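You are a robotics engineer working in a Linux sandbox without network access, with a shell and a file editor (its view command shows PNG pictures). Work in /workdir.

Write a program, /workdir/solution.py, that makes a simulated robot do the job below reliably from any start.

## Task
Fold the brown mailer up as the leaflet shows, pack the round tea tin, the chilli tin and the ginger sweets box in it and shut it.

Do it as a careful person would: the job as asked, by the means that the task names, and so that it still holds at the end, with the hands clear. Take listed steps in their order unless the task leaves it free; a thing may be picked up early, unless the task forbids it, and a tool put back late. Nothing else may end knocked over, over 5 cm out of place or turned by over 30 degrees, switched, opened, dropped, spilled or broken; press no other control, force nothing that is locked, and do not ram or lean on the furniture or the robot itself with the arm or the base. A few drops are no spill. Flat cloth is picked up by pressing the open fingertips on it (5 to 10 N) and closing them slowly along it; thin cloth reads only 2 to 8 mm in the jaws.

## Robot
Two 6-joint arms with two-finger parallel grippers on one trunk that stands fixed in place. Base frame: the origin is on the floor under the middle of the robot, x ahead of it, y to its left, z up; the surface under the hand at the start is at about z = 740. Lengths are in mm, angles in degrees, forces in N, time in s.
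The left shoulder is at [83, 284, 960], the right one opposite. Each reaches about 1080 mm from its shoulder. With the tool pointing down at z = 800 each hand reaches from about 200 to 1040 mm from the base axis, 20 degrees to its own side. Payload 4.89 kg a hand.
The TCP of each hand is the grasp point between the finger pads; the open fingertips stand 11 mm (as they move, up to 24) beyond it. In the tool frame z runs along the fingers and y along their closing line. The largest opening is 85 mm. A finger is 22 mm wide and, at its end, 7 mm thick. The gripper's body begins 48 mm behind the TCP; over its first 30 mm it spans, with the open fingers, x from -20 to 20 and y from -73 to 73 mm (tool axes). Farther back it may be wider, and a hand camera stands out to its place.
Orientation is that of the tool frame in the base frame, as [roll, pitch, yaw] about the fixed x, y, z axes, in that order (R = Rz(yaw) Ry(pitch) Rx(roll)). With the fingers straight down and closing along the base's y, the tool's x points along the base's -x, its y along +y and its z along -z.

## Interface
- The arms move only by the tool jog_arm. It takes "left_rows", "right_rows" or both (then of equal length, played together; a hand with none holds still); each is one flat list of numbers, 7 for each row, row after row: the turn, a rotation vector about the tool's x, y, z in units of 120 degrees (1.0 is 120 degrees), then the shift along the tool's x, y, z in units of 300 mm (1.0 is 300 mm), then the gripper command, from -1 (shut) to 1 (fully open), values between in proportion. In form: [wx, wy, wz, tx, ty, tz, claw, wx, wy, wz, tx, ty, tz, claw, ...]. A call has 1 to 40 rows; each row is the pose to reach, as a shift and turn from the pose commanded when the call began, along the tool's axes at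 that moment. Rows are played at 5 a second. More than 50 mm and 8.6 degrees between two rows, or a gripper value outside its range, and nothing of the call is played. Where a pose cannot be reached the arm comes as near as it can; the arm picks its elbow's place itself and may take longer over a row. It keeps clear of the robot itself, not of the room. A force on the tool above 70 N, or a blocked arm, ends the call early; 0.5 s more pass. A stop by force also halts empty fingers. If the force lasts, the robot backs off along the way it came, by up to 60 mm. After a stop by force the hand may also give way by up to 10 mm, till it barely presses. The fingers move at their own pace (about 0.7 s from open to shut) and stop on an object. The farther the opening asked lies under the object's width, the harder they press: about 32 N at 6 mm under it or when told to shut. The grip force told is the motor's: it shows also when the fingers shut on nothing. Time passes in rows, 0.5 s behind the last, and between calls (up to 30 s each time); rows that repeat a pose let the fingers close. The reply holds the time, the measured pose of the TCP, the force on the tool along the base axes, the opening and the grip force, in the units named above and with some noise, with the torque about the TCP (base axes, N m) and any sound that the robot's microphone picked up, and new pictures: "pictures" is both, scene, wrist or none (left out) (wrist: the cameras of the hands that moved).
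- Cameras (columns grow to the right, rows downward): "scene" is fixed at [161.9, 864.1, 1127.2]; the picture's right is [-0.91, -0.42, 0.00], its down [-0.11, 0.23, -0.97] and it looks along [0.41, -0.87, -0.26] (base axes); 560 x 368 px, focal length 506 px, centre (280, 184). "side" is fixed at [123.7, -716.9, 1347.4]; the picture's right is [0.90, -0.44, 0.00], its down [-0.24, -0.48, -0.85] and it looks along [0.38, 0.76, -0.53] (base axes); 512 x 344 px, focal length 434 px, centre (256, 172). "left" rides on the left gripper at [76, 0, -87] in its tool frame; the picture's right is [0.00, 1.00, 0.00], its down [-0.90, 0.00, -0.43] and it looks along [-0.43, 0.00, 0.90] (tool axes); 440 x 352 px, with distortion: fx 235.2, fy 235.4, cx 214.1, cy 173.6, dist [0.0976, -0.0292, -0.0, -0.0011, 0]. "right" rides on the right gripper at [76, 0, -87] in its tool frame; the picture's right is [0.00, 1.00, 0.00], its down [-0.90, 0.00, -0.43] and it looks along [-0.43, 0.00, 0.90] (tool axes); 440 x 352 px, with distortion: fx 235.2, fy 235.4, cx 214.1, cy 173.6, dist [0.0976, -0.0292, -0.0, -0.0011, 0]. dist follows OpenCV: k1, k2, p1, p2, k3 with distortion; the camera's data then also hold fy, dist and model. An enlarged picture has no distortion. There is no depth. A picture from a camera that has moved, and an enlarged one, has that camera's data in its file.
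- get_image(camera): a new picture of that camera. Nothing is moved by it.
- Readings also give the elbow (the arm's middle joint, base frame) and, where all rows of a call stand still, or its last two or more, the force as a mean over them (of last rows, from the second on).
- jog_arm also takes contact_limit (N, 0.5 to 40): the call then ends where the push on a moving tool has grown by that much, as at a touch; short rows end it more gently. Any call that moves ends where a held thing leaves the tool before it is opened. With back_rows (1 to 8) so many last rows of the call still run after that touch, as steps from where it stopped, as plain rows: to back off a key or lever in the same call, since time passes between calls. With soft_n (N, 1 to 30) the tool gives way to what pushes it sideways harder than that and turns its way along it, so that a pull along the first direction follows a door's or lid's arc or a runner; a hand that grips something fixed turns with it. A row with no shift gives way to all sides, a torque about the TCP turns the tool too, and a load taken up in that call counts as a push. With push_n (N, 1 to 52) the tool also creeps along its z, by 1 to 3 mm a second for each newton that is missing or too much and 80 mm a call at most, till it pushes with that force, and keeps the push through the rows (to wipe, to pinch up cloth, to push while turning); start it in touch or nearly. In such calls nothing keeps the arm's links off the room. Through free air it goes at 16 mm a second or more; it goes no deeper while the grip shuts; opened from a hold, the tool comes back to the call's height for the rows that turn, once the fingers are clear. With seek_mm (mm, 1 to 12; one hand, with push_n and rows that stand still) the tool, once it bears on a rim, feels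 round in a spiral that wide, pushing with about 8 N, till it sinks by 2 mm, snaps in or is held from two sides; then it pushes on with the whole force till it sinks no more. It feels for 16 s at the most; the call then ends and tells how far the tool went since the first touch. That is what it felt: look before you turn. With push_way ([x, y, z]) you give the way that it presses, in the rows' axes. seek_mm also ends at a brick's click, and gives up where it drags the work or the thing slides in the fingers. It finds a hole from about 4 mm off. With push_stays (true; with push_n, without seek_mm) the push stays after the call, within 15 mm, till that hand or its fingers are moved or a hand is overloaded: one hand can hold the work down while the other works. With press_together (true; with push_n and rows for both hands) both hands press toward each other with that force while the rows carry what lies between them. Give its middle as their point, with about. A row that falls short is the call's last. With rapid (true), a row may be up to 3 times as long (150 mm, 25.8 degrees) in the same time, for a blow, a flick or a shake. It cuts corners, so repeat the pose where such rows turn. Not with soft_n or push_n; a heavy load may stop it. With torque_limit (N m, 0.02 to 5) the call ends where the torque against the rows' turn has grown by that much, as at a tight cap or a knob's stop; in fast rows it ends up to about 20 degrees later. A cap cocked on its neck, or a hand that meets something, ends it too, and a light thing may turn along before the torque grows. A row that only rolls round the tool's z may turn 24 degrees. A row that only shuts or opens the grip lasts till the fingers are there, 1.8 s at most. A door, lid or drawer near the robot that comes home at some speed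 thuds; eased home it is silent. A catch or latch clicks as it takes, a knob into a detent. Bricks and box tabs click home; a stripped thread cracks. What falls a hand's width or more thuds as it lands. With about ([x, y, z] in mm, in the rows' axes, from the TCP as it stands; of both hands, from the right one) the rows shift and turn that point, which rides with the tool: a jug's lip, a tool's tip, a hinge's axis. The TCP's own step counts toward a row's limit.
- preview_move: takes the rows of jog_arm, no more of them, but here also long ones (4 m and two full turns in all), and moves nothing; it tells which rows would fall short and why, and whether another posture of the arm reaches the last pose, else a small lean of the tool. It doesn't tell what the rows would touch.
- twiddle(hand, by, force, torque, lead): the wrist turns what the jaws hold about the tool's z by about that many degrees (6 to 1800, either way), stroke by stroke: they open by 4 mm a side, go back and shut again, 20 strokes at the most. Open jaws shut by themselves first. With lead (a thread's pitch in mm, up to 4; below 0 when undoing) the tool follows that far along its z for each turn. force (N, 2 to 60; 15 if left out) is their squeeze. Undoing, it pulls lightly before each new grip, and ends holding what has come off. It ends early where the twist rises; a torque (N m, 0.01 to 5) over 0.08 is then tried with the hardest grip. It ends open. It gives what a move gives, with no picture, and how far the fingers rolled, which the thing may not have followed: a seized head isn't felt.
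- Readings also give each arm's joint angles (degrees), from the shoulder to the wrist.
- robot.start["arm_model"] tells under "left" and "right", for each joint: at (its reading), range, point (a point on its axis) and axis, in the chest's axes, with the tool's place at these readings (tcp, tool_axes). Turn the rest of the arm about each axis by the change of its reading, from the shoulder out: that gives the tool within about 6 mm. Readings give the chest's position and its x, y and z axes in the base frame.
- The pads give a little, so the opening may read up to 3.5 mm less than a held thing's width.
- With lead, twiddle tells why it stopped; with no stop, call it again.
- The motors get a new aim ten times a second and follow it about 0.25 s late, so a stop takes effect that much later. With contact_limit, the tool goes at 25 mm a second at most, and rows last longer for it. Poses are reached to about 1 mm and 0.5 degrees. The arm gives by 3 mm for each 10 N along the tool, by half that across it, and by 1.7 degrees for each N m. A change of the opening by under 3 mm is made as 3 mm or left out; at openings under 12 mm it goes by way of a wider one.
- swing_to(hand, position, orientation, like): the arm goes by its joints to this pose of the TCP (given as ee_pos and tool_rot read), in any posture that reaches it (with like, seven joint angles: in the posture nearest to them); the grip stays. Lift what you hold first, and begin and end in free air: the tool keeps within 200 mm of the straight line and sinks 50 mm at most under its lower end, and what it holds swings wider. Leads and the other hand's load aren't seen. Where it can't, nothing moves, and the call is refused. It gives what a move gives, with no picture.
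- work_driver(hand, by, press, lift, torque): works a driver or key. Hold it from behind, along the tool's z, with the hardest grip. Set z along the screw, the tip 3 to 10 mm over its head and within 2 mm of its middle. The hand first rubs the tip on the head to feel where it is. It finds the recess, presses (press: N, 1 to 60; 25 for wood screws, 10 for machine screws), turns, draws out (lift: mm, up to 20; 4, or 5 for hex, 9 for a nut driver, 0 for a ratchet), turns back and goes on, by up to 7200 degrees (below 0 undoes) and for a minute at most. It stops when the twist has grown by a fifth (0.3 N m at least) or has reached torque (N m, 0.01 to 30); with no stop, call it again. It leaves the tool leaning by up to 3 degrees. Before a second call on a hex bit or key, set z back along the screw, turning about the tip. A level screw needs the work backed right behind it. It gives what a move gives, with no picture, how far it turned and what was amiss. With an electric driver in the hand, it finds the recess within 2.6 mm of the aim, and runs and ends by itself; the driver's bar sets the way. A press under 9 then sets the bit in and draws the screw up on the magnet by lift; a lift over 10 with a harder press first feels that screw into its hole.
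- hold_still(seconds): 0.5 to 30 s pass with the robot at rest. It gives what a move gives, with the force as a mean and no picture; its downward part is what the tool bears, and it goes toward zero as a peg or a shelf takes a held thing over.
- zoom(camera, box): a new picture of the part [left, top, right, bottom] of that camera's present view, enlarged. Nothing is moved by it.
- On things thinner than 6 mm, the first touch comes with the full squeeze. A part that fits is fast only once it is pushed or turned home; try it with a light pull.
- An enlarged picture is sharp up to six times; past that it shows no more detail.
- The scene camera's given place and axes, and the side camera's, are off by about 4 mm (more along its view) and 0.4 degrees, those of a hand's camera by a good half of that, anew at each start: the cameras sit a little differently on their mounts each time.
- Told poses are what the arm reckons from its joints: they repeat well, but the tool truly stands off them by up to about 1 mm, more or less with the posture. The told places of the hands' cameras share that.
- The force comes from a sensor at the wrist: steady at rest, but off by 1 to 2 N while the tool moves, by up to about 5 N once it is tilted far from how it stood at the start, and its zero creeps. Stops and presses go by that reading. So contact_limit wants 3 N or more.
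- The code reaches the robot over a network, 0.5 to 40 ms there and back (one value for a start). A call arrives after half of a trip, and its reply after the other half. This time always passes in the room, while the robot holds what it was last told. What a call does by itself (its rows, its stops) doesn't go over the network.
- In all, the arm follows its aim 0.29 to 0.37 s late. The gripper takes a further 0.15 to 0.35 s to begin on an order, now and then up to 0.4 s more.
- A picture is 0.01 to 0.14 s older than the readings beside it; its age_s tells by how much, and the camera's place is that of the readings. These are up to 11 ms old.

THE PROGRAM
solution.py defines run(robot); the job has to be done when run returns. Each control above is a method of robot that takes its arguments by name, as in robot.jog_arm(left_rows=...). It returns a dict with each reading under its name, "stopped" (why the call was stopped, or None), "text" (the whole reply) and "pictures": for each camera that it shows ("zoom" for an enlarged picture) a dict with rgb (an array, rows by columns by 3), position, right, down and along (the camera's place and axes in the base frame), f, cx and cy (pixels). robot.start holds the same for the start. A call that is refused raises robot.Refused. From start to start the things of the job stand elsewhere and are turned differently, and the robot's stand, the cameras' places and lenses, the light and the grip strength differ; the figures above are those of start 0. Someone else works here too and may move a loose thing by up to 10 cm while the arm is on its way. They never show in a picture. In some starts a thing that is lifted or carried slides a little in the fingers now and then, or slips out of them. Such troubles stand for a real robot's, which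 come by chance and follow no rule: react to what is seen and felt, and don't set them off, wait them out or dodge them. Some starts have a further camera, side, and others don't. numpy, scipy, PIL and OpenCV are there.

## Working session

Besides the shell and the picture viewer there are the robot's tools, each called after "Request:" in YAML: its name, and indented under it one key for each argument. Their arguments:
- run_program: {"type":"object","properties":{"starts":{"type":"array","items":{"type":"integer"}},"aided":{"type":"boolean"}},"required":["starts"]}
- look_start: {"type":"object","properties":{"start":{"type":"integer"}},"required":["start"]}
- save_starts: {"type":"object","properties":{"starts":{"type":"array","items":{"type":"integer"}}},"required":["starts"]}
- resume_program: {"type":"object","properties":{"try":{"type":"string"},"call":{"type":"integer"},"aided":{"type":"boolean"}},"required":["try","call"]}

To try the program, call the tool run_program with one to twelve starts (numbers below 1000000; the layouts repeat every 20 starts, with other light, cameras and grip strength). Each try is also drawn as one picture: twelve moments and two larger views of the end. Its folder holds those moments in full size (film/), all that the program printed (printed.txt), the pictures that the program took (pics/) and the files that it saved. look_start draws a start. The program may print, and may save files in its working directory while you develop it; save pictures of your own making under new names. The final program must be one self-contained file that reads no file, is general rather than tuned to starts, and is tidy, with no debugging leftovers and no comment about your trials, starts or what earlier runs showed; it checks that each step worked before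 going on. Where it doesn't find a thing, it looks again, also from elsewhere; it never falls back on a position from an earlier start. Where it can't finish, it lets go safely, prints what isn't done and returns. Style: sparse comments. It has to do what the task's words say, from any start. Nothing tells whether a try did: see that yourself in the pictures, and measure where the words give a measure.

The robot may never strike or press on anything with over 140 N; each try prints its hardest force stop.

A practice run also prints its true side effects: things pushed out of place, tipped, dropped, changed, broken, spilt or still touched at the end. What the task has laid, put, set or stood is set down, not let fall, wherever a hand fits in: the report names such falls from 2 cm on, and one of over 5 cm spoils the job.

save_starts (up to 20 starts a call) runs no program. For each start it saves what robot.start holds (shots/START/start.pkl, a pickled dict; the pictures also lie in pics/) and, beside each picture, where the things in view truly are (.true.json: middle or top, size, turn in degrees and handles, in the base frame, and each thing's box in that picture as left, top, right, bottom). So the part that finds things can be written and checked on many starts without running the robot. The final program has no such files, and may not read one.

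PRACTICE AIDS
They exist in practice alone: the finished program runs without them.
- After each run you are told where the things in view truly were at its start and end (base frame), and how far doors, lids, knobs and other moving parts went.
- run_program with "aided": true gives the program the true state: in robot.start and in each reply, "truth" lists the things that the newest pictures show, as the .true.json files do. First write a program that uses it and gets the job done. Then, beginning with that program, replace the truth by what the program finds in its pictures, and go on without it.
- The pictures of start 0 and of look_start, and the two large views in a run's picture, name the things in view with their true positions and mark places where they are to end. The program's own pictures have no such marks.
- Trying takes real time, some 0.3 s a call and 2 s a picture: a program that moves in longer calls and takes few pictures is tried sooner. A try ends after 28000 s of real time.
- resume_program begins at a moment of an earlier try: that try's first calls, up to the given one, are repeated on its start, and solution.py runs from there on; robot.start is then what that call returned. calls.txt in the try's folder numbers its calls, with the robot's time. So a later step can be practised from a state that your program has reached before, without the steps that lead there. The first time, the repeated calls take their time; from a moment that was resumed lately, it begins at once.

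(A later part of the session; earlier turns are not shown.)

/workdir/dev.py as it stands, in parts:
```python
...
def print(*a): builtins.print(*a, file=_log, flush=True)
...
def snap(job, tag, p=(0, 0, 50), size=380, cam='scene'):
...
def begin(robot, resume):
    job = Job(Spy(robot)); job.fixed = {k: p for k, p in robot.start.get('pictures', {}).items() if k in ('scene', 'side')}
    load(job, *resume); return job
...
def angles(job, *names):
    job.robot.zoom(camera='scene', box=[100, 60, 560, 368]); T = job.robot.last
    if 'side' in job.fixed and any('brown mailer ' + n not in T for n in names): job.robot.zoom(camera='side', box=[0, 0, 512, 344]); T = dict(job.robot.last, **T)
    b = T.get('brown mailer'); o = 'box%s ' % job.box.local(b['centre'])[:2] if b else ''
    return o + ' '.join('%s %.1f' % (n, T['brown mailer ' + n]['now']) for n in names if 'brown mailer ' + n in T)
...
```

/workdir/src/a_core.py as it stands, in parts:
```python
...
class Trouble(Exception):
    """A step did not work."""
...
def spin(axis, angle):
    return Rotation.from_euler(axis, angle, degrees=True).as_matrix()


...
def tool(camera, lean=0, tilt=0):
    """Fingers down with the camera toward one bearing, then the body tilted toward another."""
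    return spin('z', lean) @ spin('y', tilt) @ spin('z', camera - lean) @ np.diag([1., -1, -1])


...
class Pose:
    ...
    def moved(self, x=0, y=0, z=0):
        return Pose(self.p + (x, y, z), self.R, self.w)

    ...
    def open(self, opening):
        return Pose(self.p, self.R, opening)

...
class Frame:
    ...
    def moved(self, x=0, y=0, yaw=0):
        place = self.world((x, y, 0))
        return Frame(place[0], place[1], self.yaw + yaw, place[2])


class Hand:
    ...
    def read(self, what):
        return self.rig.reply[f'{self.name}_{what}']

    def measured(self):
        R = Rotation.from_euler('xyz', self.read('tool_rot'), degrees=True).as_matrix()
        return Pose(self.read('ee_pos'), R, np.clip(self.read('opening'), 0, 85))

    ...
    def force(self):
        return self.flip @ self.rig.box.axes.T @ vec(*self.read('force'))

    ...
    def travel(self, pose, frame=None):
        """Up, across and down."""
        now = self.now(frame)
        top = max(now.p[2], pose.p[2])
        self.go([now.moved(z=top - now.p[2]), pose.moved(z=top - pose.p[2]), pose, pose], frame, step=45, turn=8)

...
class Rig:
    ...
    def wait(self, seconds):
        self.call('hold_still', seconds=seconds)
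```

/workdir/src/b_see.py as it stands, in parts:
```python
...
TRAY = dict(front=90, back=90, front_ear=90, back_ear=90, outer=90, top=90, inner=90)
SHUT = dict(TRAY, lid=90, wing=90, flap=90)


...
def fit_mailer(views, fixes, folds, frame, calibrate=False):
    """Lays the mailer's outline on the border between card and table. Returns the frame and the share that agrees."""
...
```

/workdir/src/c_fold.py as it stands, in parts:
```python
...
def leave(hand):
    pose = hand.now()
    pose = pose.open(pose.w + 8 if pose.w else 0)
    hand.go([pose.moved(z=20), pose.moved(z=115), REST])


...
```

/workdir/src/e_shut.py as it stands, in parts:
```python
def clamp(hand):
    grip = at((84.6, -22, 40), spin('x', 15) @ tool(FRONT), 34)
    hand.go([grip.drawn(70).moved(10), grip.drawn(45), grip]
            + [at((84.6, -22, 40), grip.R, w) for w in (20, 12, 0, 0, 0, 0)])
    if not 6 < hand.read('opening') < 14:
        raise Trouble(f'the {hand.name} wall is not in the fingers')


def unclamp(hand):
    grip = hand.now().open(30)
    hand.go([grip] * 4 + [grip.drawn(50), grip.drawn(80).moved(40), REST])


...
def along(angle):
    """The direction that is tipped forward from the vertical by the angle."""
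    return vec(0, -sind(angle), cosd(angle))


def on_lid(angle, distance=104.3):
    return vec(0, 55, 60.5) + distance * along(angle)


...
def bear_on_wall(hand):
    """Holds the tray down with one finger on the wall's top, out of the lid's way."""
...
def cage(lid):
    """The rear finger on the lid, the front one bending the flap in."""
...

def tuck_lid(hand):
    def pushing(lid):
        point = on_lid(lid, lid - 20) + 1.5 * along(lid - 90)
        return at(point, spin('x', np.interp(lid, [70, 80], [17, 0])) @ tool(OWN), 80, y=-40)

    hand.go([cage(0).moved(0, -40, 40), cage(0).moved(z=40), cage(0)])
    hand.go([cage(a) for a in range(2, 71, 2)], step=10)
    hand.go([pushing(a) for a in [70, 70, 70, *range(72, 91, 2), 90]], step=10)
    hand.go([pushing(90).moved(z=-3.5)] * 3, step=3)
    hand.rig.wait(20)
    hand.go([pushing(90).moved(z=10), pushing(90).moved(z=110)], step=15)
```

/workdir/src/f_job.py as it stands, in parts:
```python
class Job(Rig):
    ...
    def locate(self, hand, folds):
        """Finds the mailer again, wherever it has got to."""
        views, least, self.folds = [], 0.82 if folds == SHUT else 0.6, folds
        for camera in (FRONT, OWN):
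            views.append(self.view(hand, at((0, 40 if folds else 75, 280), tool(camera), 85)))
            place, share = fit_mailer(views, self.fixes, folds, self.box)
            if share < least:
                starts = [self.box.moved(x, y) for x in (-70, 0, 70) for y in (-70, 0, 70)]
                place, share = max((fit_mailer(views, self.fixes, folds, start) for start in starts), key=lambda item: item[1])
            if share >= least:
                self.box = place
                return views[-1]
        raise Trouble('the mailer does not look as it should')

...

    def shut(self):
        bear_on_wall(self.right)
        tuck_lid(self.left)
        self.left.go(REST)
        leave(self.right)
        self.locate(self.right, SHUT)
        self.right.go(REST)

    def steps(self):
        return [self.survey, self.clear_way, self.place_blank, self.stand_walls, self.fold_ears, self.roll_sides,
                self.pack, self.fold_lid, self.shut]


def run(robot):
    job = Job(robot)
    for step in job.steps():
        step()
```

Request:
run_program:
  starts: [101,105,111,112,115,109]
  aided: true

```text
start 101: the program ran to its end; ended at 783 s after 280 calls; force stops 0; side effects: none; picture: runs/070_start101/film.png
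truly, at the start (base frame, mm): brown mailer middle [326.0, -143.0, 741.0], turned -95.0 degrees; round tea tin middle [383.0, 136.0, 751.0], turned 86.0 degrees; brown mailer inside top [330.0, -144.0, 743.0], turned -95.0 degrees; chilli tin middle [463.0, 154.0, 752.0], turned 150.0 degrees; ginger sweets box middle [562.0, 128.0, 750.0], turned -12.0 degrees; mailer leaflet middle [766.0, -160.0, 873.0], turned -94.0 degrees; brown mailer right lid wing middle [482.0, -257.0, 741.0], turned to 0.0 degrees (shut 90.0, open 0.0); brown mailer tuck flap middle [568.0, -167.0, 741.0], turned to -0.0 degrees (shut 90.0, open 0.0); brown mailer lid middle [491.0, -159.0, 741.0], turned to -0.0 degrees (shut 90.0, open 0.0); brown mailer right back ear middle [397.0, -259.0, 741.0], turned to 0.0 degrees (shut 90.0, open 0.0); brown mailer back wall middle [409.0, -151.0, 741.0], turned to -0.0 degrees (shut 90.0, open 0.0); tea towel middle [444.0, -579.0, 760.0], its own corners [[447.0, -574.0, 741.0], [365.0, -477.0, 744.0], [507.0, -537.0, 741.0], [431.0, -738.0, 741.0]], 27% lying open; brown mailer left lid wing middle [501.0, -61.0, 741.0], turned to 0.0 degrees (shut 90.0, open 0.0); brown mailer right wall top middle [312.0, -294.0, 741.0], turned to 0.0 degrees (shut 90.0, open 0.0); brown mailer right inner wall middle [308.0, -326.0, 741.0], turned to 0.0 degrees (shut 90.0, open 0.0); brown mailer right outer wall middle [315.0, -261.0, 741.0], turned to -0.0 degrees (shut 90.0, open 0.0)
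truly, at the end (base frame, mm): brown mailer middle [480.0, -139.0, 741.0], turned -89.0 degrees; round tea tin middle [502.0, -179.0, 754.0], turned 87.0 degrees; brown mailer inside top [484.0, -139.0, 743.0], turned -89.0 degrees; chilli tin middle [456.0, -181.0, 755.0], turned 153.0 degrees; ginger sweets box middle [479.0, -117.0, 753.0], turned 2.0 degrees; brown mailer tuck flap middle [424.0, -140.0, 859.0], turned to 48.1 degrees (shut 90.0, open 0.0); brown mailer lid middle [491.0, -139.0, 832.0], turned to 51.8 degrees (shut 90.0, open 0.0); brown mailer left lid wing middle [476.0, -64.0, 816.0], turned to 94.9 degrees (shut 90.0, open 0.0); brown mailer left wall top middle [478.0, -54.0, 801.0], turned to 86.9 degrees (shut 90.0, open 0.0); brown mailer right lid wing middle [479.0, -214.0, 816.0], turned to 94.4 degrees (shut 90.0, open 0.0); brown mailer left outer wall middle [478.0, -50.0, 771.0], turned to 89.5 degrees (shut 90.0, open 0.0); brown mailer left inner wall middle [478.0, -57.0, 772.0], turned to 92.3 degrees (shut 90.0, open 0.0); brown mailer left front ear middle [448.0, -54.0, 769.0], turned to 89.5 degrees (shut 90.0, open 0.0); brown mailer left back ear middle [507.0, -53.0, 769.0], turned to 89.5 degrees (shut 90.0, open 0.0); brown mailer right wall top middle [482.0, -224.0, 801.0], turned to 85.8 degrees (shut 90.0, open 0.0); brown mailer back wall middle [533.0, -138.0, 771.0], turned to 90.8 degrees (shut 90.0, open 0.0)
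truly, parts that move: brown mailer right lid wing turns from 90 (shut) to 0 (open) degrees: 0 at the start, 0 to 159.3 on the way, 94.4 at the end; brown mailer tuck flap turns from 90 (shut) to 0 (open) degrees: -0 at the start, -0 to 111.2 on the way, 48.1 at the end; brown mailer lid turns from 90 (shut) to 0 (open) degrees: -0 at the start, -1.5 to 86.3 on the way, 51.8 at the end; brown mailer right back ear turns from 90 (shut) to 0 (open) degrees: 0 at the start, -7.8 to 149.4 on the way, 90 at the end; brown mailer back wall turns from 90 (shut) to 0 (open) degrees: -0 at the start, -0.1 to 144.5 on the way, 90.8 at the end; brown mailer left lid wing turns from 90 (shut) to 0 (open) degrees: 0 at the start, 0 to 160 on the way, 94.9 at the end; brown mailer right wall top turns from 90 (shut) to 0 (open) degrees: 0 at the start, 0 to 98.5 on the way, 85.8 at the end; brown mailer right inner wall turns from 90 (shut) to 0 (open) degrees: 0 at the start, 0 to 110.1 on the way, 94.4 at the end

start 105: the program ran to its end; ended at 749 s after 266 calls; force stops 0; side effects: none; picture: runs/070_start105/film.png
truly, at the start (base frame, mm): brown mailer middle [312.0, -111.0, 741.0], turned -99.0 degrees; round tea tin middle [367.0, 157.0, 751.0], turned -146.0 degrees; brown mailer inside top [316.0, -111.0, 743.0], turned -99.0 degrees; chilli tin middle [442.0, 271.0, 752.0], turned -152.0 degrees; ginger sweets box middle [536.0, 215.0, 750.0], turned -32.0 degrees; brown mailer tuck flap middle [553.0, -150.0, 741.0], turned to -0.0 degrees (shut 90.0, open 0.0); brown mailer lid middle [476.0, -137.0, 741.0], turned to -0.0 degrees (shut 90.0, open 0.0); brown mailer left lid wing middle [492.0, -40.0, 741.0], turned to 0.0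 degrees (shut 90.0, open 0.0); mailer leaflet middle [767.0, -115.0, 873.0], turned -91.0 degrees; brown mailer right lid wing middle [460.0, -235.0, 741.0], turned to 0.0 degrees (shut 90.0, open 0.0); brown mailer back wall middle [395.0, -124.0, 741.0], turned to -0.0 degrees (shut 90.0, open 0.0); brown mailer left back ear middle [411.0, -17.0, 741.0], turned to 0.0 degrees (shut 90.0, open 0.0); brown mailer right back ear middle [376.0, -231.0, 741.0], turned to 0.0 degrees (shut 90.0, open 0.0); brown mailer left outer wall middle [331.0, 6.0, 741.0], turned to -0.0 degrees (shut 90.0, open 0.0); brown mailer right outer wall middle [293.0, -227.0, 741.0], turned to -0.0 degrees (shut 90.0, open 0.0); brown mailer left wall top middle [336.0, 38.0, 741.0], turned to 0.0 degrees (shut 90.0, open 0.0)
truly, at the end (base frame, mm): brown mailer middle [481.0, -140.0, 741.0], turned -90.0 degrees; round tea tin middle [502.0, -179.0, 754.0], turned -147.0 degrees; brown mailer inside top [485.0, -140.0, 743.0], turned -90.0 degrees; chilli tin middle [456.0, -181.0, 755.0], turned -154.0 degrees; ginger sweets box middle [481.0, -117.0, 753.0], turned 0.0 degrees; brown mailer left wall top middle [482.0, -54.0, 801.0], turned to 89.4 degrees (shut 90.0, open 0.0); brown mailer right wall top middle [481.0, -225.0, 801.0], turned to 87.7 degrees (shut 90.0, open 0.0); brown mailer left outer wall middle [482.0, -51.0, 771.0], turned to 89.5 degrees (shut 90.0, open 0.0); brown mailer right outer wall middle [481.0, -228.0, 771.0], turned to 89.5 degrees (shut 90.0, open 0.0); brown mailer left front ear middle [451.0, -54.0, 770.0], turned to 89.5 degrees (shut 90.0, open 0.0); brown mailer left inner wall middle [482.0, -58.0, 772.0], turned to 89.9 degrees (shut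 90.0, open 0.0); brown mailer right front ear middle [450.0, -224.0, 770.0], turned to 89.7 degrees (shut 90.0, open 0.0); brown mailer right inner wall middle [481.0, -221.0, 772.0], turned to 91.6 degrees (shut 90.0, open 0.0); brown mailer left lid wing middle [483.0, -65.0, 777.0], turned to 95.2 degrees (shut 90.0, open 0.0); brown mailer right lid wing middle [482.0, -215.0, 777.0], turned to 94.3 degrees (shut 90.0, open 0.0); brown mailer right back ear middle [510.0, -225.0, 769.0], turned to 89.5 degrees (shut 90.0, open 0.0)
truly, parts that move: brown mailer tuck flap turns from 90 (shut) to 0 (open) degrees: -0 at the start, -0 to 110.5 on the way, 88.3 at the end; brown mailer lid turns from 90 (shut) to 0 (open) degrees: -0 at the start, -1.4 to 91.3 on the way, 91.3 at the end; brown mailer left lid wing turns from 90 (shut) to 0 (open) degrees: 0 at the start, 0 to 159.8 on the way, 95.2 at the end; brown mailer right lid wing turns from 90 (shut) to 0 (open) degrees: 0 at the start, 0 to 159.1 on the way, 94.3 at the end; brown mailer back wall turns from 90 (shut) to 0 (open) degrees: -0 at the start, -0 to 144.9 on the way, 91.2 at the end; brown mailer left back ear turns from 90 (shut) to 0 (open) degrees: 0 at the start, -20.1 to 150.1 on the way, 89.5 at the end; brown mailer right back ear turns from 90 (shut) to 0 (open) degrees: 0 at the start, -8.4 to 150.7 on the way, 89.5 at the end; brown mailer left outer wall turns from 90 (shut) to 0 (open) degrees: -0 at the start, -0.6 to 90.4 on the way, 89.5 at the end

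start 111: the program ran to its end; ended at 770 s after 282 calls; force stops 0; side effects: none; picture: runs/070_start111/film.png
truly, at the start (base frame, mm): brown mailer middle [483.0, -194.0, 741.0], turned -64.0 degrees; round tea tin middle [479.0, 43.0, 751.0], turned -56.0 degrees; brown mailer inside top [487.0, -192.0, 743.0], turned -64.0 degrees; chilli tin middle [608.0, 106.0, 752.0], turned -32.0 degrees; ginger sweets box middle [723.0, 47.0, 750.0], turned 6.0 degrees; brown mailer right inner wall middle [562.0, -359.0, 741.0], turned to 0.0 degrees (shut 90.0, open 0.0); brown mailer right wall top middle [548.0, -330.0, 741.0], turned to 0.0 degrees (shut 90.0, open 0.0); brown mailer right back ear middle [604.0, -256.0, 741.0], turned to 0.0 degrees (shut 90.0, open 0.0); brown mailer right outer wall middle [534.0, -300.0, 741.0], turned to -0.0 degrees (shut 90.0, open 0.0); brown mailer right lid wing middle [675.0, -211.0, 741.0], turned to 0.0 degrees (shut 90.0, open 0.0); brown mailer left lid wing middle [590.0, -33.0, 741.0], turned to 0.0 degrees (shut 90.0, open 0.0); mailer leaflet middle [904.0, -240.0, 873.0], turned -97.0 degrees; brown mailer left back ear middle [510.0, -60.0, 741.0], turned to 0.0 degrees (shut 90.0, open 0.0); brown mailer right front ear middle [456.0, -327.0, 741.0], turned to -0.0 degrees (shut 90.0, open 0.0); brown mailer left inner wall middle [404.0, -29.0, 741.0], turned to 0.0 degrees (shut 90.0, open 0.0); brown mailer left wall top middle [418.0, -58.0, 741.0], turned to 0.0 degrees (shut 90.0, open 0.0)
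truly, at the end (base frame, mm): brown mailer middle [482.0, -140.0, 741.0], turned -90.0 degrees; round tea tin middle [503.0, -180.0, 754.0], turned -57.0 degrees; brown mailer inside top [486.0, -140.0, 743.0], turned -90.0 degrees; chilli tin middle [457.0, -181.0, 755.0], turned -31.0 degrees; ginger sweets box middle [480.0, -116.0, 753.0], turned 0.0 degrees; brown mailer left wall top middle [483.0, -54.0, 801.0], turned to 87.6 degrees (shut 90.0, open 0.0); brown mailer right wall top middle [482.0, -225.0, 801.0], turned to 87.7 degrees (shut 90.0, open 0.0); brown mailer left outer wall middle [483.0, -51.0, 771.0], turned to 89.5 degrees (shut 90.0, open 0.0); brown mailer right outer wall middle [482.0, -228.0, 771.0], turned to 89.5 degrees (shut 90.0, open 0.0); brown mailer left front ear middle [452.0, -54.0, 770.0], turned to 89.5 degrees (shut 90.0, open 0.0); brown mailer left lid wing middle [484.0, -64.0, 777.0], turned to 93.4 degrees (shut 90.0, open 0.0); brown mailer left inner wall middle [483.0, -58.0, 772.0], turned to 91.7 degrees (shut 90.0, open 0.0); brown mailer right lid wing middle [483.0, -216.0, 777.0], turned to 92.3 degrees (shut 90.0, open 0.0); brown mailer right front ear middle [451.0, -225.0, 770.0], turned to 89.5 degrees (shut 90.0, open 0.0); brown mailer right inner wall middle [482.0, -221.0, 772.0], turned to 91.6 degrees (shut 90.0, open 0.0); brown mailer left back ear middle [513.0, -55.0, 769.0], turned to 89.5 degrees (shut 90.0, open 0.0)
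truly, parts that move: brown mailer right inner wall turns from 90 (shut) to 0 (open) degrees: 0 at the start, 0 to 108.7 on the way, 91.6 at the end; brown mailer right wall top turns from 90 (shut) to 0 (open) degrees: 0 at the start, 0 to 98.6 on the way, 87.7 at the end; brown mailer right back ear turns from 90 (shut) to 0 (open) degrees: 0 at the start, -7.9 to 151.3 on the way, 90 at the end; brown mailer right outer wall turns from 90 (shut) to 0 (open) degrees: -0 at the start, -0.1 to 90.4 on the way, 89.5 at the end; brown mailer right lid wing turns from 90 (shut) to 0 (open) degrees: 0 at the start, 0 to 156.5 on the way, 92.3 at the end; brown mailer left lid wing turns from 90 (shut) to 0 (open) degrees: 0 at the start, 0 to 158.4 on the way, 93.4 at the end; brown mailer left back ear turns from 90 (shut) to 0 (open) degrees: 0 at the start, -19.3 to 148.5 on the way, 89.5 at the end; brown mailer right front ear turns from 90 (shut) to 0 (open) degrees: -0 at the start, -21.2 to 155.7 on the way, 89.5 at the end

start 112: the program ran to its end; ended at 793 s after 286 calls; force stops 0; side effects: none; picture: runs/070_start112/film.png
truly, at the start (base frame, mm): brown mailer middle [403.0, -298.0, 741.0], turned -102.0 degrees; round tea tin middle [422.0, 50.0, 751.0], turned -44.0 degrees; brown mailer inside top [407.0, -298.0, 743.0], turned -102.0 degrees; chilli tin middle [530.0, 24.0, 752.0], turned 159.0 degrees; ginger sweets box middle [623.0, -64.0, 750.0], turned 116.0 degrees; brown mailer right lid wing middle [544.0, -429.0, 741.0], turned to 0.0 degrees (shut 90.0, open 0.0); mailer leaflet middle [826.0, -398.0, 873.0], turned -88.0 degrees; brown mailer tuck flap middle [641.0, -349.0, 741.0], turned to -0.0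 degrees (shut 90.0, open 0.0); brown mailer lid middle [565.0, -333.0, 741.0], turned to -0.0 degrees (shut 90.0, open 0.0); brown mailer right back ear middle [460.0, -421.0, 741.0], turned to 0.0 degrees (shut 90.0, open 0.0); brown mailer back wall middle [485.0, -315.0, 741.0], turned to -0.0 degrees (shut 90.0, open 0.0); tea towel middle [494.0, -729.0, 760.0], its own corners [[497.0, -724.0, 741.0], [415.0, -627.0, 744.0], [557.0, -687.0, 741.0], [481.0, -888.0, 741.0]], 27% lying open; brown mailer right wall top middle [371.0, -445.0, 741.0], turned to 0.0 degrees (shut 90.0, open 0.0); brown mailer right outer wall middle [378.0, -413.0, 741.0], turned to -0.0 degrees (shut 90.0, open 0.0); brown mailer right inner wall middle [364.0, -477.0, 741.0], turned to 0.0 degrees (shut 90.0, open 0.0); brown mailer left lid wing middle [586.0, -236.0, 741.0], turned to 0.0 degrees (shut 90.0, open 0.0)
truly, at the end (base frame, mm): brown mailer middle [483.0, -140.0, 741.0], turned -90.0 degrees; round tea tin middle [505.0, -179.0, 754.0], turned -44.0 degrees; brown mailer inside top [487.0, -140.0, 743.0], turned -90.0 degrees; chilli tin middle [456.0, -181.0, 755.0], turned 153.0 degrees; ginger sweets box middle [482.0, -116.0, 753.0], turned -180.0 degrees; brown mailer left wall top middle [483.0, -54.0, 801.0], turned to 87.7 degrees (shut 90.0, open 0.0); brown mailer right wall top middle [482.0, -225.0, 801.0], turned to 89.2 degrees (shut 90.0, open 0.0); brown mailer left outer wall middle [483.0, -51.0, 771.0], turned to 89.5 degrees (shut 90.0, open 0.0); brown mailer right outer wall middle [482.0, -228.0, 771.0], turned to 89.5 degrees (shut 90.0, open 0.0); brown mailer left front ear middle [453.0, -54.0, 770.0], turned to 89.5 degrees (shut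 90.0, open 0.0); brown mailer left lid wing middle [484.0, -63.0, 777.0], turned to 92.2 degrees (shut 90.0, open 0.0); brown mailer left inner wall middle [483.0, -58.0, 772.0], turned to 91.6 degrees (shut 90.0, open 0.0); brown mailer right front ear middle [452.0, -224.0, 770.0], turned to 89.5 degrees (shut 90.0, open 0.0); brown mailer right lid wing middle [483.0, -216.0, 777.0], turned to 92.2 degrees (shut 90.0, open 0.0); brown mailer right inner wall middle [482.0, -221.0, 772.0], turned to 90.1 degrees (shut 90.0, open 0.0); brown mailer left back ear middle [513.0, -55.0, 769.0], turned to 89.5 degrees (shut 90.0, open 0.0)
truly, parts that move: brown mailer right lid wing turns from 90 (shut) to 0 (open) degrees: 0 at the start, 0 to 155 on the way, 92.2 at the end; brown mailer tuck flap turns from 90 (shut) to 0 (open) degrees: -0 at the start, -0.5 to 107 on the way, 88.6 at the end; brown mailer lid turns from 90 (shut) to 0 (open) degrees: -0 at the start, -1.9 to 90.9 on the way, 90.9 at the end; brown mailer right back ear turns from 90 (shut) to 0 (open) degrees: 0 at the start, -8.1 to 149.9 on the way, 90 at the end; brown mailer back wall turns from 90 (shut) to 0 (open) degrees: -0 at the start, -0.1 to 144.7 on the way, 91.2 at the end; brown mailer right wall top turns from 90 (shut) to 0 (open) degrees: 0 at the start, 0 to 98.1 on the way, 89.2 at the end; brown mailer right outer wall turns from 90 (shut) to 0 (open) degrees: -0 at the start, -0.1 to 90.4 on the way, 89.5 at the end; brown mailer right inner wall turns from 90 (shut) to 0 (open) degrees: 0 at the start, 0 to 108.9 on the way, 90.1 at the end

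start 115: the program ran to its end; ended at 784 s after 296 calls; force stops 0; side effects: none; picture: runs/070_start115/film.png
truly, at the start (base frame, mm): brown mailer middle [317.0, -225.0, 741.0], turned -82.0 degrees; round tea tin middle [337.0, 92.0, 751.0], turned -54.0 degrees; brown mailer inside top [321.0, -225.0, 743.0], turned -82.0 degrees; chilli tin middle [462.0, 131.0, 752.0], turned 132.0 degrees; ginger sweets box middle [520.0, 27.0, 750.0], turned -44.0 degrees; mailer leaflet middle [736.0, -210.0, 873.0], turned -80.0 degrees; brown mailer right lid wing middle [495.0, -299.0, 741.0], turned to 0.0 degrees (shut 90.0, open 0.0); brown mailer right back ear middle [413.0, -321.0, 741.0], turned to 0.0 degrees (shut 90.0, open 0.0); brown mailer left lid wing middle [467.0, -104.0, 741.0], turned to 0.0 degrees (shut 90.0, open 0.0); brown mailer tuck flap middle [558.0, -190.0, 741.0], turned to -0.0 degrees (shut 90.0, open 0.0); brown mailer right inner wall middle [343.0, -406.0, 741.0], turned to 0.0 degrees (shut 90.0, open 0.0); brown mailer left back ear middle [382.0, -106.0, 741.0], turned to 0.0 degrees (shut 90.0, open 0.0); brown mailer lid middle [480.0, -201.0, 741.0], turned to -0.0 degrees (shut 90.0, open 0.0); tea towel middle [444.0, -679.0, 760.0], its own corners [[447.0, -674.0, 741.0], [364.0, -577.0, 744.0], [507.0, -637.0, 741.0], [431.0, -839.0, 741.0]], 27% lying open; brown mailer right wall top middle [338.0, -374.0, 741.0], turned to 0.0 degrees (shut 90.0, open 0.0); brown mailer left inner wall middle [290.0, -44.0, 741.0], turned to 0.0 degrees (shut 90.0, open 0.0)
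truly, at the end (base frame, mm): brown mailer middle [472.0, -140.0, 741.0], turned -90.0 degrees; round tea tin middle [494.0, -180.0, 754.0], turned -55.0 degrees; brown mailer inside top [476.0, -140.0, 743.0], turned -90.0 degrees; chilli tin middle [447.0, -180.0, 755.0], turned 134.0 degrees; ginger sweets box middle [471.0, -117.0, 753.0], turned 0.0 degrees; brown mailer right wall top middle [471.0, -225.0, 801.0], turned to 88.2 degrees (shut 90.0, open 0.0); brown mailer left wall top middle [472.0, -54.0, 801.0], turned to 88.6 degrees (shut 90.0, open 0.0); brown mailer right outer wall middle [471.0, -228.0, 771.0], turned to 89.5 degrees (shut 90.0, open 0.0); brown mailer left outer wall middle [472.0, -51.0, 771.0], turned to 89.5 degrees (shut 90.0, open 0.0); brown mailer left front ear middle [442.0, -54.0, 770.0], turned to 89.5 degrees (shut 90.0, open 0.0); brown mailer right front ear middle [440.0, -225.0, 770.0], turned to 89.5 degrees (shut 90.0, open 0.0); brown mailer right lid wing middle [472.0, -216.0, 777.0], turned to 92.1 degrees (shut 90.0, open 0.0); brown mailer right inner wall middle [471.0, -221.0, 772.0], turned to 91.1 degrees (shut 90.0, open 0.0); brown mailer left inner wall middle [472.0, -58.0, 772.0], turned to 90.7 degrees (shut 90.0, open 0.0); brown mailer left lid wing middle [473.0, -64.0, 777.0], turned to 93.9 degrees (shut 90.0, open 0.0); brown mailer right back ear middle [501.0, -225.0, 769.0], turned to 89.5 degrees (shut 90.0, open 0.0)
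truly, parts that move: brown mailer right lid wing turns from 90 (shut) to 0 (open) degrees: 0 at the start, 0 to 155 on the way, 92.1 at the end; brown mailer right back ear turns from 90 (shut) to 0 (open) degrees: 0 at the start, -9.3 to 150.7 on the way, 89.5 at the end; brown mailer left lid wing turns from 90 (shut) to 0 (open) degrees: 0 at the start, 0 to 158.4 on the way, 93.9 at the end; brown mailer tuck flap turns from 90 (shut) to 0 (open) degrees: -0 at the start, -0.3 to 106.7 on the way, 88.4 at the end; brown mailer right inner wall turns from 90 (shut) to 0 (open) degrees: 0 at the start, 0 to 109.9 on the way, 91.1 at the end; brown mailer left back ear turns from 90 (shut) to 0 (open) degrees: 0 at the start, -21.4 to 148.8 on the way, 89.5 at the end; brown mailer lid turns from 90 (shut) to 0 (open) degrees: -0 at the start, -2.7 to 91.2 on the way, 91.2 at the end; brown mailer right wall top turns from 90 (shut) to 0 (open) degrees: 0 at the start, 0 to 98.6 on the way, 88.2 at the end

start 109: the program ran to its end; ended at 790 s after 294 calls; force stops 0; side effects: none; picture: runs/070_start109/film.png
truly, at the start (base frame, mm): brown mailer middle [324.0, -206.0, 741.0], turned -78.0 degrees; round tea tin middle [362.0, 62.0, 751.0], turned -90.0 degrees; brown mailer inside top [328.0, -205.0, 743.0], turned -78.0 degrees; chilli tin middle [416.0, 199.0, 752.0], turned -84.0 degrees; ginger sweets box middle [482.0, 82.0, 750.0], turned 7.0 degrees; mailer leaflet middle [755.0, -182.0, 873.0], turned -86.0 degrees; brown mailer right lid wing middle [506.0, -269.0, 741.0], turned to 0.0 degrees (shut 90.0, open 0.0); brown mailer tuck flap middle [562.0, -157.0, 741.0], turned to -0.0 degrees (shut 90.0, open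 0.0); brown mailer right back ear middle [426.0, -296.0, 741.0], turned to 0.0 degrees (shut 90.0, open 0.0); brown mailer left lid wing middle [466.0, -76.0, 741.0], turned to 0.0 degrees (shut 90.0, open 0.0); brown mailer lid middle [486.0, -173.0, 741.0], turned to -0.0 degrees (shut 90.0, open 0.0); brown mailer right inner wall middle [360.0, -385.0, 741.0], turned to 0.0 degrees (shut 90.0, open 0.0); brown mailer right wall top middle [354.0, -354.0, 741.0], turned to 0.0 degrees (shut 90.0, open 0.0); brown mailer back wall middle [406.0, -189.0, 741.0], turned to -0.0 degrees (shut 90.0, open 0.0)
truly, at the end (base frame, mm): brown mailer middle [472.0, -140.0, 741.0], turned -90.0 degrees; round tea tin middle [494.0, -181.0, 754.0], turned -91.0 degrees; brown mailer inside top [476.0, -140.0, 743.0], turned -90.0 degrees; chilli tin middle [449.0, -181.0, 755.0], turned -81.0 degrees; ginger sweets box middle [471.0, -117.0, 753.0], turned 0.0 degrees; brown mailer left wall top middle [472.0, -54.0, 801.0], turned to 85.9 degrees (shut 90.0, open 0.0); brown mailer right wall top middle [472.0, -225.0, 801.0], turned to 87.9 degrees (shut 90.0, open 0.0); brown mailer left outer wall middle [472.0, -51.0, 771.0], turned to 89.5 degrees (shut 90.0, open 0.0); brown mailer right outer wall middle [472.0, -228.0, 771.0], turned to 89.5 degrees (shut 90.0, open 0.0); brown mailer left front ear middle [442.0, -54.0, 770.0], turned to 89.5 degrees (shut 90.0, open 0.0); brown mailer left lid wing middle [473.0, -64.0, 778.0], turned to 94.8 degrees (shut 90.0, open 0.0); brown mailer left inner wall middle [472.0, -58.0, 772.0], turned to 93.4 degrees (shut 90.0, open 0.0); brown mailer right lid wing middle [473.0, -215.0, 778.0], turned to 93.2 degrees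 (shut 90.0, open 0.0); brown mailer right front ear middle [442.0, -225.0, 770.0], turned to 89.5 degrees (shut 90.0, open 0.0); brown mailer right inner wall middle [472.0, -221.0, 772.0], turned to 91.4 degrees (shut 90.0, open 0.0); brown mailer left back ear middle [502.0, -54.0, 769.0], turned to 89.5 degrees (shut 90.0, open 0.0)
truly, parts that move: brown mailer right lid wing turns from 90 (shut) to 0 (open) degrees: 0 at the start, 0 to 157.3 on the way, 93.2 at the end; brown mailer tuck flap turns from 90 (shut) to 0 (open) degrees: -0 at the start, -0.2 to 108.2 on the way, 89.4 at the end; brown mailer right back ear turns from 90 (shut) to 0 (open) degrees: 0 at the start, -7.8 to 148.1 on the way, 89.5 at the end; brown mailer left lid wing turns from 90 (shut) to 0 (open) degrees: 0 at the start, 0 to 158.9 on the way, 94.8 at the end; brown mailer lid turns from 90 (shut) to 0 (open) degrees: -0 at the start, -1.8 to 90.2 on the way, 90.2 at the end; brown mailer right inner wall turns from 90 (shut) to 0 (open) degrees: 0 at the start, 0 to 109.3 on the way, 91.4 at the end; brown mailer right wall top turns from 90 (shut) to 0 (open) degrees: 0 at the start, 0 to 98.2 on the way, 87.9 at the end; brown mailer back wall turns from 90 (shut) to 0 (open) degrees: -0 at the start, -0.1 to 144.6 on the way, 91.2 at the end
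```

```bash
cd /workdir; ./S 6
```

```text
== 070_start101: 138 lines, last step -- shut n=263 t=720
    raise Trouble('the mailer does not look as it should')
Trouble: the mailer does not look as it should
== 070_start105: 113 lines, last step -- end n=266 t=750
== 070_start109: 121 lines, last step -- end n=294 t=790
== 070_start111: 114 lines, last step -- end n=282 t=770
== 070_start112: 121 lines, last step -- end n=286 t=793
== 070_start115: 127 lines, last step -- end n=296 t=784
[27] carry l -> False | l [390.6 201.5 81.8] F[0.1 0.1 -0.3] w33
```

```bash
cd /workdir; cat > exp.py <<'EOF'
def main(robot):
    job = begin(robot, ('070_start101', 'shut')); hand = job.left
    def pushing(lid):
        point = on_lid(lid, lid - 20) + 1.5 * along(lid - 90)
        return at(point, spin('x', np.interp(lid, [70, 80], [17, 0])) @ tool(OWN), 80, y=-40)
    def st(a):
        print(a, 'w %.1f' % hand.read('opening'), 'F', hand.force(), 'Fr', job.right.force(), angles(job, 'lid', 'tuck flap', 'back wall', 'front wall')); snap(job, 'c%s' % a, (0, -20, 70), 220)
    bear_on_wall(job.right)
    hand.go([cage(0).moved(0, -40, 40), cage(0).moved(z=40), cage(0)])
    hand.go([cage(a) for a in range(2, 71, 2)], step=10); st('cage')
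    hand.go([pushing(a) for a in [70, 70, 70]], step=10); st('p70')
    hand.go([pushing(a) for a in range(72, 81, 2)], step=10); st('p80')
    hand.go([pushing(a) for a in [*range(82, 91, 2), 90]], step=10); st('p90')
    hand.go([pushing(90).moved(z=-3.5)] * 3, step=3); st('deep')
    hand.go([pushing(90).moved(z=10)], step=3); st('off')
EOF
```

```text
(no output)
```

Request:
resume_program:
  try: "070_start101"
  call: 263
  aided: true

```text
start 101: the program ran to its end; ended at 747 s after 27 calls; force stops 0; side effects: parcel right roll is still touched; picture: runs/071_start101/film.png
truly, at the start (base frame, mm): brown mailer middle [326.0, -143.0, 741.0], turned -95.0 degrees; round tea tin middle [383.0, 136.0, 751.0], turned 86.0 degrees; brown mailer inside top [330.0, -144.0, 743.0], turned -95.0 degrees; chilli tin middle [463.0, 154.0, 752.0], turned 150.0 degrees; ginger sweets box middle [562.0, 128.0, 750.0], turned -12.0 degrees; mailer leaflet middle [766.0, -160.0, 873.0], turned -94.0 degrees; brown mailer right lid wing middle [482.0, -257.0, 741.0], turned to 0.0 degrees (shut 90.0, open 0.0); brown mailer tuck flap middle [568.0, -167.0, 741.0], turned to -0.0 degrees (shut 90.0, open 0.0); brown mailer lid middle [491.0, -159.0, 741.0], turned to -0.0 degrees (shut 90.0, open 0.0); brown mailer right back ear middle [397.0, -259.0, 741.0], turned to 0.0 degrees (shut 90.0, open 0.0); brown mailer back wall middle [409.0, -151.0, 741.0], turned to -0.0 degrees (shut 90.0, open 0.0); tea towel middle [444.0, -579.0, 760.0], its own corners [[447.0, -574.0, 741.0], [365.0, -477.0, 744.0], [507.0, -537.0, 741.0], [431.0, -738.0, 741.0]], 27% lying open; brown mailer left lid wing middle [501.0, -61.0, 741.0], turned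 to 0.0 degrees (shut 90.0, open 0.0); brown mailer right wall top middle [312.0, -294.0, 741.0], turned to 0.0 degrees (shut 90.0, open 0.0); brown mailer right inner wall middle [308.0, -326.0, 741.0], turned to 0.0 degrees (shut 90.0, open 0.0); brown mailer right outer wall middle [315.0, -261.0, 741.0], turned to -0.0 degrees (shut 90.0, open 0.0)
truly, at the end (base frame, mm): brown mailer middle [482.0, -139.0, 741.0], turned -90.0 degrees; round tea tin middle [503.0, -180.0, 754.0], turned 85.0 degrees; brown mailer inside top [486.0, -139.0, 743.0], turned -90.0 degrees; chilli tin middle [458.0, -181.0, 755.0], turned 151.0 degrees; ginger sweets box middle [482.0, -118.0, 753.0], turned 0.0 degrees; brown mailer right wall top middle [482.0, -224.0, 801.0], turned to 85.8 degrees (shut 90.0, open 0.0); brown mailer right outer wall middle [482.0, -227.0, 771.0], turned to 90.4 degrees (shut 90.0, open 0.0); brown mailer right back ear middle [511.0, -224.0, 769.0], turned to 90.0 degrees (shut 90.0, open 0.0); brown mailer right lid wing middle [482.0, -215.0, 778.0], turned to 94.4 degrees (shut 90.0, open 0.0); brown mailer tuck flap middle [431.0, -139.0, 773.0], turned to 89.9 degrees (shut 90.0, open 0.0); brown mailer right inner wall middle [482.0, -221.0, 772.0], turned to 94.5 degrees (shut 90.0, open 0.0); brown mailer front wall middle [428.0, -139.0, 771.0], turned to 89.1 degrees (shut 90.0, open 0.0); brown mailer lid middle [482.0, -139.0, 800.0], turned to 89.7 degrees (shut 90.0, open 0.0); brown mailer right front ear middle [451.0, -224.0, 770.0], turned to 90.0 degrees (shut 90.0, open 0.0); brown mailer left front ear middle [452.0, -54.0, 770.0], turned to 89.5 degrees (shut 90.0, open 0.0); brown mailer left wall top middle [482.0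, -54.0, 801.0], turned to 86.9 degrees (shut 90.0, open 0.0)
truly, parts that move: brown mailer right lid wing turns from 90 (shut) to 0 (open) degrees: 0 at the start, 0 to 159.3 on the way, 94.4 at the end; brown mailer tuck flap turns from 90 (shut) to 0 (open) degrees: -0 at the start, -0 to 110.5 on the way, 89.9 at the end; brown mailer lid turns from 90 (shut) to 0 (open) degrees: -0 at the start, -1.5 to 89.7 on the way, 89.7 at the end; brown mailer right back ear turns from 90 (shut) to 0 (open) degrees: 0 at the start, -7.8 to 149.4 on the way, 90 at the end; brown mailer back wall turns from 90 (shut) to 0 (open) degrees: -0 at the start, -0.1 to 144.5 on the way, 89.8 at the end; brown mailer left lid wing turns from 90 (shut) to 0 (open) degrees: 0 at the start, 0 to 160 on the way, 94.9 at the end; brown mailer right wall top turns from 90 (shut) to 0 (open) degrees: 0 at the start, 0 to 98.5 on the way, 85.8 at the end; brown mailer right inner wall turns from 90 (shut) to 0 (open) degrees: 0 at the start, 0 to 110.1 on the way, 94.5 at the end
```

```bash
cd /workdir; ./L | grep -v "<"; ./M 071 3 1
```

```text
/workdir/runs/071_start101
cage w 47.2 F [0.5 -2.1 3.2] Fr [-0.5 -2.7 21.1] box[-1.0 2.0] lid 67.6 tuck flap 110.5 front wall 89.7
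p70 w 80.0 F [-0.5 1.8 0.3] Fr [-1.0 -2.8 21.4] box[-1.0 2.0] lid 67.1 tuck flap 102.9 front wall 89.4
p80 w 80.3 F [1.1 2.1 1.7] Fr [-0.6 -2.9 21.5] box[-1.0 2.0] lid 76.3 tuck flap 100.4 front wall 89.4
p90 w 80.3 F [-0.1 2.3 1.9] Fr [-0.7 -2.6 21.4] box[-1.0 2.0] lid 86.8 tuck flap 92.7 front wall 89.2
deep w 80.0 F [-0.3 1.6 2.0] Fr [-0.8 -2.4 21.4] box[-1.0 2.0] lid 89.7 tuck flap 89.9 front wall 89.1
off w 80.0 F [-0.1 0.1 -1.1] Fr [-0.7 -2.6 21.5] box[-1.0 2.0] lid 89.7 tuck flap 89.9 front wall 89.1
```

View /workdir/v/m.png

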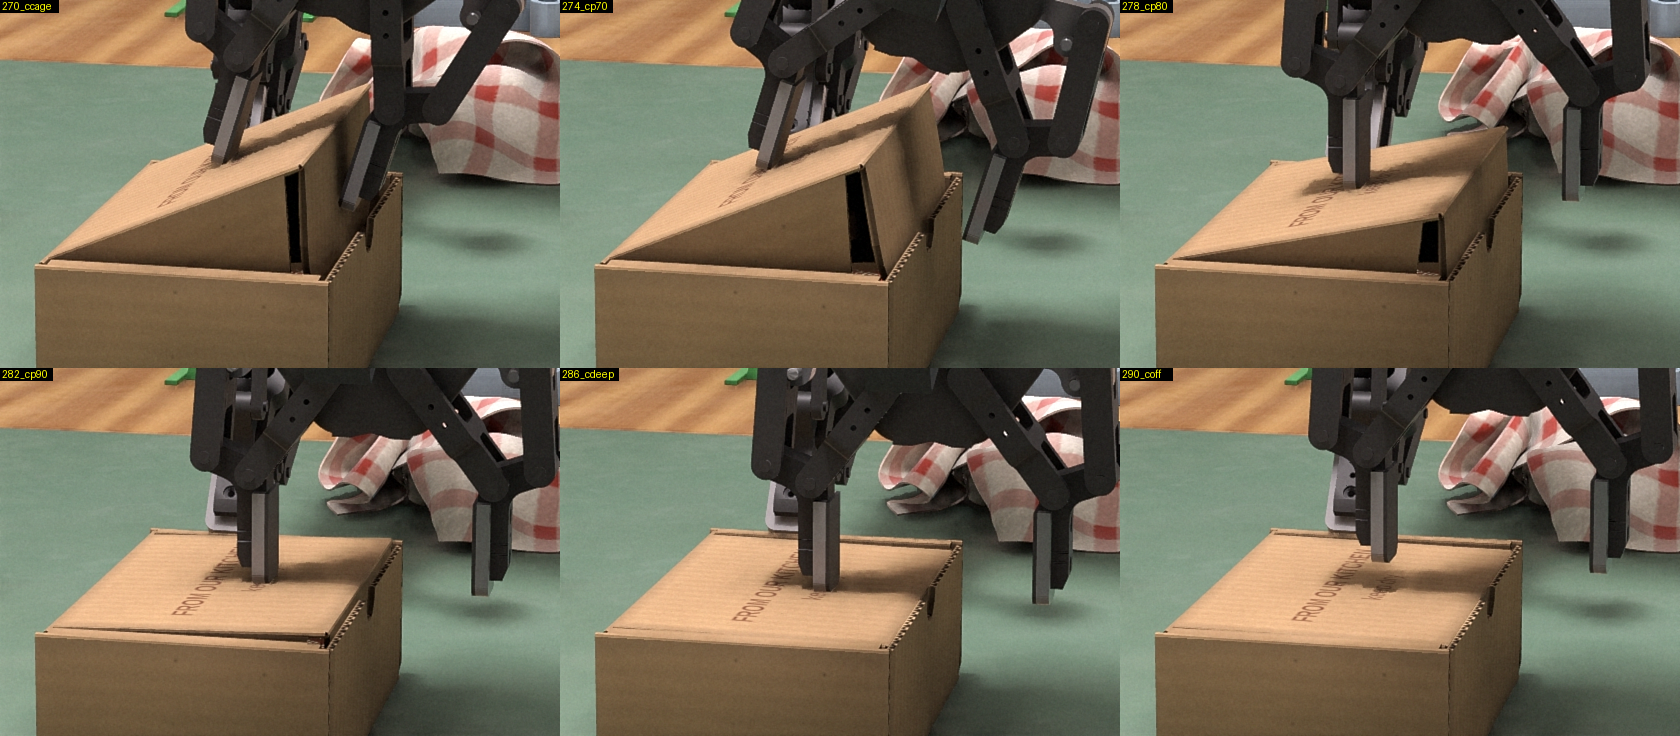

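```bash
cd /workdir; python3 - <<'EOF'
p='src/e_shut.py'; s=open(p).read()
a=s.index("def tuck_lid")
s=s[:a]+'''def tuck_lid(hand):
    def pushing(lid):
        opening = cage(70).w
        point = on_lid(lid, np.interp(lid, [70, 78], [58, 72])) + 1.5 * along(lid - 90)
        return at(point, spin('x', np.interp(lid, [70, 78], [17, 0])) @ tool(OWN), opening, y=-opening / 2)

    hand.go([cage(0).moved(0, -40, 40), cage(0).moved(z=40), cage(0)])
    hand.go([cage(a) for a in range(2, 71, 2)], step=10)
    hand.go([pushing(a) for a in range(72, 91, 2)] + [pushing(90).moved(z=-2.5)] * 3, step=10)
    hand.rig.wait(20)
    hand.go([pushing(90).moved(z=10), pushing(90).moved(z=110)], step=15)


def reopen_lid(hand):
    """Pushes a lid that has sprung up back by the flap's edge."""
    def spot(lid):
        return at(on_lid(lid) + 52.7 * along(lid + 45) - (0, 10, 18), tool(OWN))

    hand.travel(spot(55).moved(y=-20))
    hand.go([spot(a) for a in range(55, -20, -5)] + [spot(-15).moved(0, -50, 0), spot(-15).moved(0, -50, 60)])
'''
open(p,'w').write(s)
p='src/b_see.py'; s=open(p).read()
s=s.replace("SHUT = dict(TRAY, lid=90, wing=90, flap=90)\n","AJAR = dict(TRAY, lid=52, wing=90, flap=46)\nSHUT = dict(TRAY, lid=90, wing=90, flap=90)\n")
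open(p,'w').write(s)
p='src/f_job.py'; s=open(p).read()
a=s.index("    def shut(self"); b=s.index("    def steps")
s=s[:a]+'''    def shut(self):
        for _ in range(3):
            bear_on_wall(self.right)
            tuck_lid(self.left)
            self.left.go(REST)
            leave(self.right)
            view = self.view(self.right, at((0, 40, 280), tool(FRONT), 85))
            self.right.go(REST)
            (_, shut), (ajar_at, ajar) = (fit_mailer([view], self.fixes, folds, self.box) for folds in (SHUT, AJAR))
            if shut > max(ajar, 0.75):
                return
            self.box = ajar_at
            clamp(self.right)
            reopen_lid(self.left)
            unclamp(self.right)
        raise Trouble('the lid does not stay shut')

'''+s[b:]
s=s.replace("views, least, self.folds = [], 0.82 if folds == SHUT else 0.6, folds","views, self.folds = [], folds").replace("share < least","share < 0.6").replace("share >= least","share >= 0.6")
open(p,'w').write(s)
EOF
cat > exp.py <<'EOF'
def main(robot):
    job = begin(robot, ('070_start101', 'shut')); job.robot.n = 275
    for h in (job.left, job.right): h.aim = h.measured()
    view = job.view(job.right, at((0, 40, 280), tool(FRONT), 85)); job.right.go(REST)
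    (_, shut), (job.box, ajar) = (fit_mailer([view], job.fixes, folds, job.box) for folds in (SHUT, AJAR))
    clamp(job.right); reopen_lid(job.left); print(angles(job, 'lid', 'tuck flap', 'back wall', 'left lid wing')); snap(job, 're'); unclamp(job.right)
    job.shut(); print(angles(job, 'lid', 'tuck flap', 'back wall', 'left lid wing'))
EOF
tail -12 runs/070_start101/calls.txt | head -8
```

```text
269 741.6 s jog_arm
270 762.1 s hold_still
271 764.5 s jog_arm
272 764.5 s zoom
273 767.1 s jog_arm
274 771.6 s jog_arm
275 775.5 s jog_arm
276 775.6 s get_image
```

Request:
resume_program:
  try: "070_start101"
  call: 275
  aided: true

```text
start 101: the program crashed; ended at 787 s after 4 calls; force stops 0; side effects: parcel front is still touched; parcel right side is still touched; parcel right roll is still touched; parcel flap is still touched; picture: runs/072_start101/film.png
truly, at the start (base frame, mm): brown mailer middle [326.0, -143.0, 741.0], turned -95.0 degrees; round tea tin middle [383.0, 136.0, 751.0], turned 86.0 degrees; brown mailer inside top [330.0, -144.0, 743.0], turned -95.0 degrees; chilli tin middle [463.0, 154.0, 752.0], turned 150.0 degrees; ginger sweets box middle [562.0, 128.0, 750.0], turned -12.0 degrees; mailer leaflet middle [766.0, -160.0, 873.0], turned -94.0 degrees; brown mailer right lid wing middle [482.0, -257.0, 741.0], turned to 0.0 degrees (shut 90.0, open 0.0); brown mailer tuck flap middle [568.0, -167.0, 741.0], turned to -0.0 degrees (shut 90.0, open 0.0); brown mailer lid middle [491.0, -159.0, 741.0], turned to -0.0 degrees (shut 90.0, open 0.0); brown mailer right back ear middle [397.0, -259.0, 741.0], turned to 0.0 degrees (shut 90.0, open 0.0); brown mailer back wall middle [409.0, -151.0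, 741.0], turned to -0.0 degrees (shut 90.0, open 0.0); tea towel middle [444.0, -579.0, 760.0], its own corners [[447.0, -574.0, 741.0], [365.0, -477.0, 744.0], [507.0, -537.0, 741.0], [431.0, -738.0, 741.0]], 27% lying open; brown mailer left lid wing middle [501.0, -61.0, 741.0], turned to 0.0 degrees (shut 90.0, open 0.0); brown mailer right wall top middle [312.0, -294.0, 741.0], turned to 0.0 degrees (shut 90.0, open 0.0); brown mailer right inner wall middle [308.0, -326.0, 741.0], turned to 0.0 degrees (shut 90.0, open 0.0); brown mailer right outer wall middle [315.0, -261.0, 741.0], turned to -0.0 degrees (shut 90.0, open 0.0)
truly, at the end (base frame, mm): brown mailer middle [499.0, -120.0, 754.0], turned -86.0 degrees; round tea tin middle [522.0, -163.0, 760.0], turned 90.0 degrees; brown mailer inside top [503.0, -120.0, 755.0], turned -86.0 degrees; chilli tin middle [476.0, -167.0, 761.0], turned 155.0 degrees; ginger sweets box middle [497.0, -102.0, 768.0], turned 5.0 degrees; brown mailer right lid wing middle [501.0, -204.0, 802.0], turned to 94.5 degrees (shut 90.0, open 0.0); brown mailer right wall top middle [505.0, -213.0, 800.0], turned to 93.4 degrees (shut 90.0, open 0.0); brown mailer right front ear middle [475.0, -210.0, 769.0], turned to 89.5 degrees (shut 90.0, open 0.0); brown mailer right outer wall middle [505.0, -212.0, 771.0], turned to 89.4 degrees (shut 90.0, open 0.0); brown mailer right inner wall middle [505.0, -205.0, 772.0], turned to 85.9 degrees (shut 90.0, open 0.0); brown mailer tuck flap middle [435.0, -137.0, 840.0], turned to 53.6 degrees (shut 90.0, open 0.0); brown mailer right back ear middle [535.0, -206.0, 770.0], turned to 89.5 degrees (shut 90.0, open 0.0); brown mailer front wall middle [446.0, -128.0, 783.0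], turned to 90.6 degrees (shut 90.0, open 0.0); brown mailer lid middle [505.0, -131.0, 833.0], turned to 66.8 degrees (shut 90.0, open 0.0); brown mailer back wall middle [553.0, -121.0, 783.0], turned to 90.2 degrees (shut 90.0, open 0.0); brown mailer left lid wing middle [491.0, -55.0, 824.0], turned to 94.8 degrees (shut 90.0, open 0.0)
truly, parts that move: brown mailer right lid wing turns from 90 (shut) to 0 (open) degrees: 0 at the start, 0 to 94.5 on the way, 94.5 at the end; brown mailer tuck flap turns from 90 (shut) to 0 (open) degrees: -0 at the start, -0 to 111.2 on the way, 53.6 at the end; brown mailer lid turns from 90 (shut) to 0 (open) degrees: -0 at the start, -0.7 to 86.3 on the way, 66.8 at the end; brown mailer right back ear turns from 90 (shut) to 0 (open) degrees: 0 at the start, 0 to 90 on the way, 89.5 at the end; brown mailer back wall turns from 90 (shut) to 0 (open) degrees: -0 at the start, -0 to 90.9 on the way, 90.2 at the end; brown mailer left lid wing turns from 90 (shut) to 0 (open) degrees: 0 at the start, 0 to 94.9 on the way, 94.8 at the end; brown mailer right wall top turns from 90 (shut) to 0 (open) degrees: 0 at the start, 0 to 93.4 on the way, 93.4 at the end; brown mailer right inner wall turns from 90 (shut) to 0 (open) degrees: 0 at the start, 0 to 94.6 on the way, 85.9 at the end
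Traceback (most recent call last):
  File "solution.py", line 10, in run
    g['main'](robot)
    ~~~~~~~~~^^^^^^^
  File "exp.py", line 6, in main
    clamp(job.right); reopen_lid(job.left); print(angles(job, 'lid', 'tuck flap', 'back wall', 'left lid wing')); snap(job, 're'); unclamp(job.right)
    ~~~~~^^^^^^^^^^^
  File "sol.py", line 810, in clamp
    hand.go([grip.drawn(70).moved(10), grip.drawn(45), grip]
    ~~~~~~~^^^^^^^^^^^^^^^^^^^^^^^^^^^^^^^^^^^^^^^^^^^^^^^^^
  File "sol.py", line 155, in go
    played, why = self.play(rows[:40], **options)
                  ~~~~~~~~~^^^^^^^^^^^^^^^^^^^^^^
  File "sol.py", line 176, in play
    raise Trouble(f'the {self.name} hand met something hard')
Trouble: the right hand met something hard
```

```bash
cd /workdir; ./L
```

```text
/workdir/runs/072_start101
   fit (477.9,-139.5,-88.6) share 0.64 
   fit (478.8,-139.7,-88.4) share 0.96 
```

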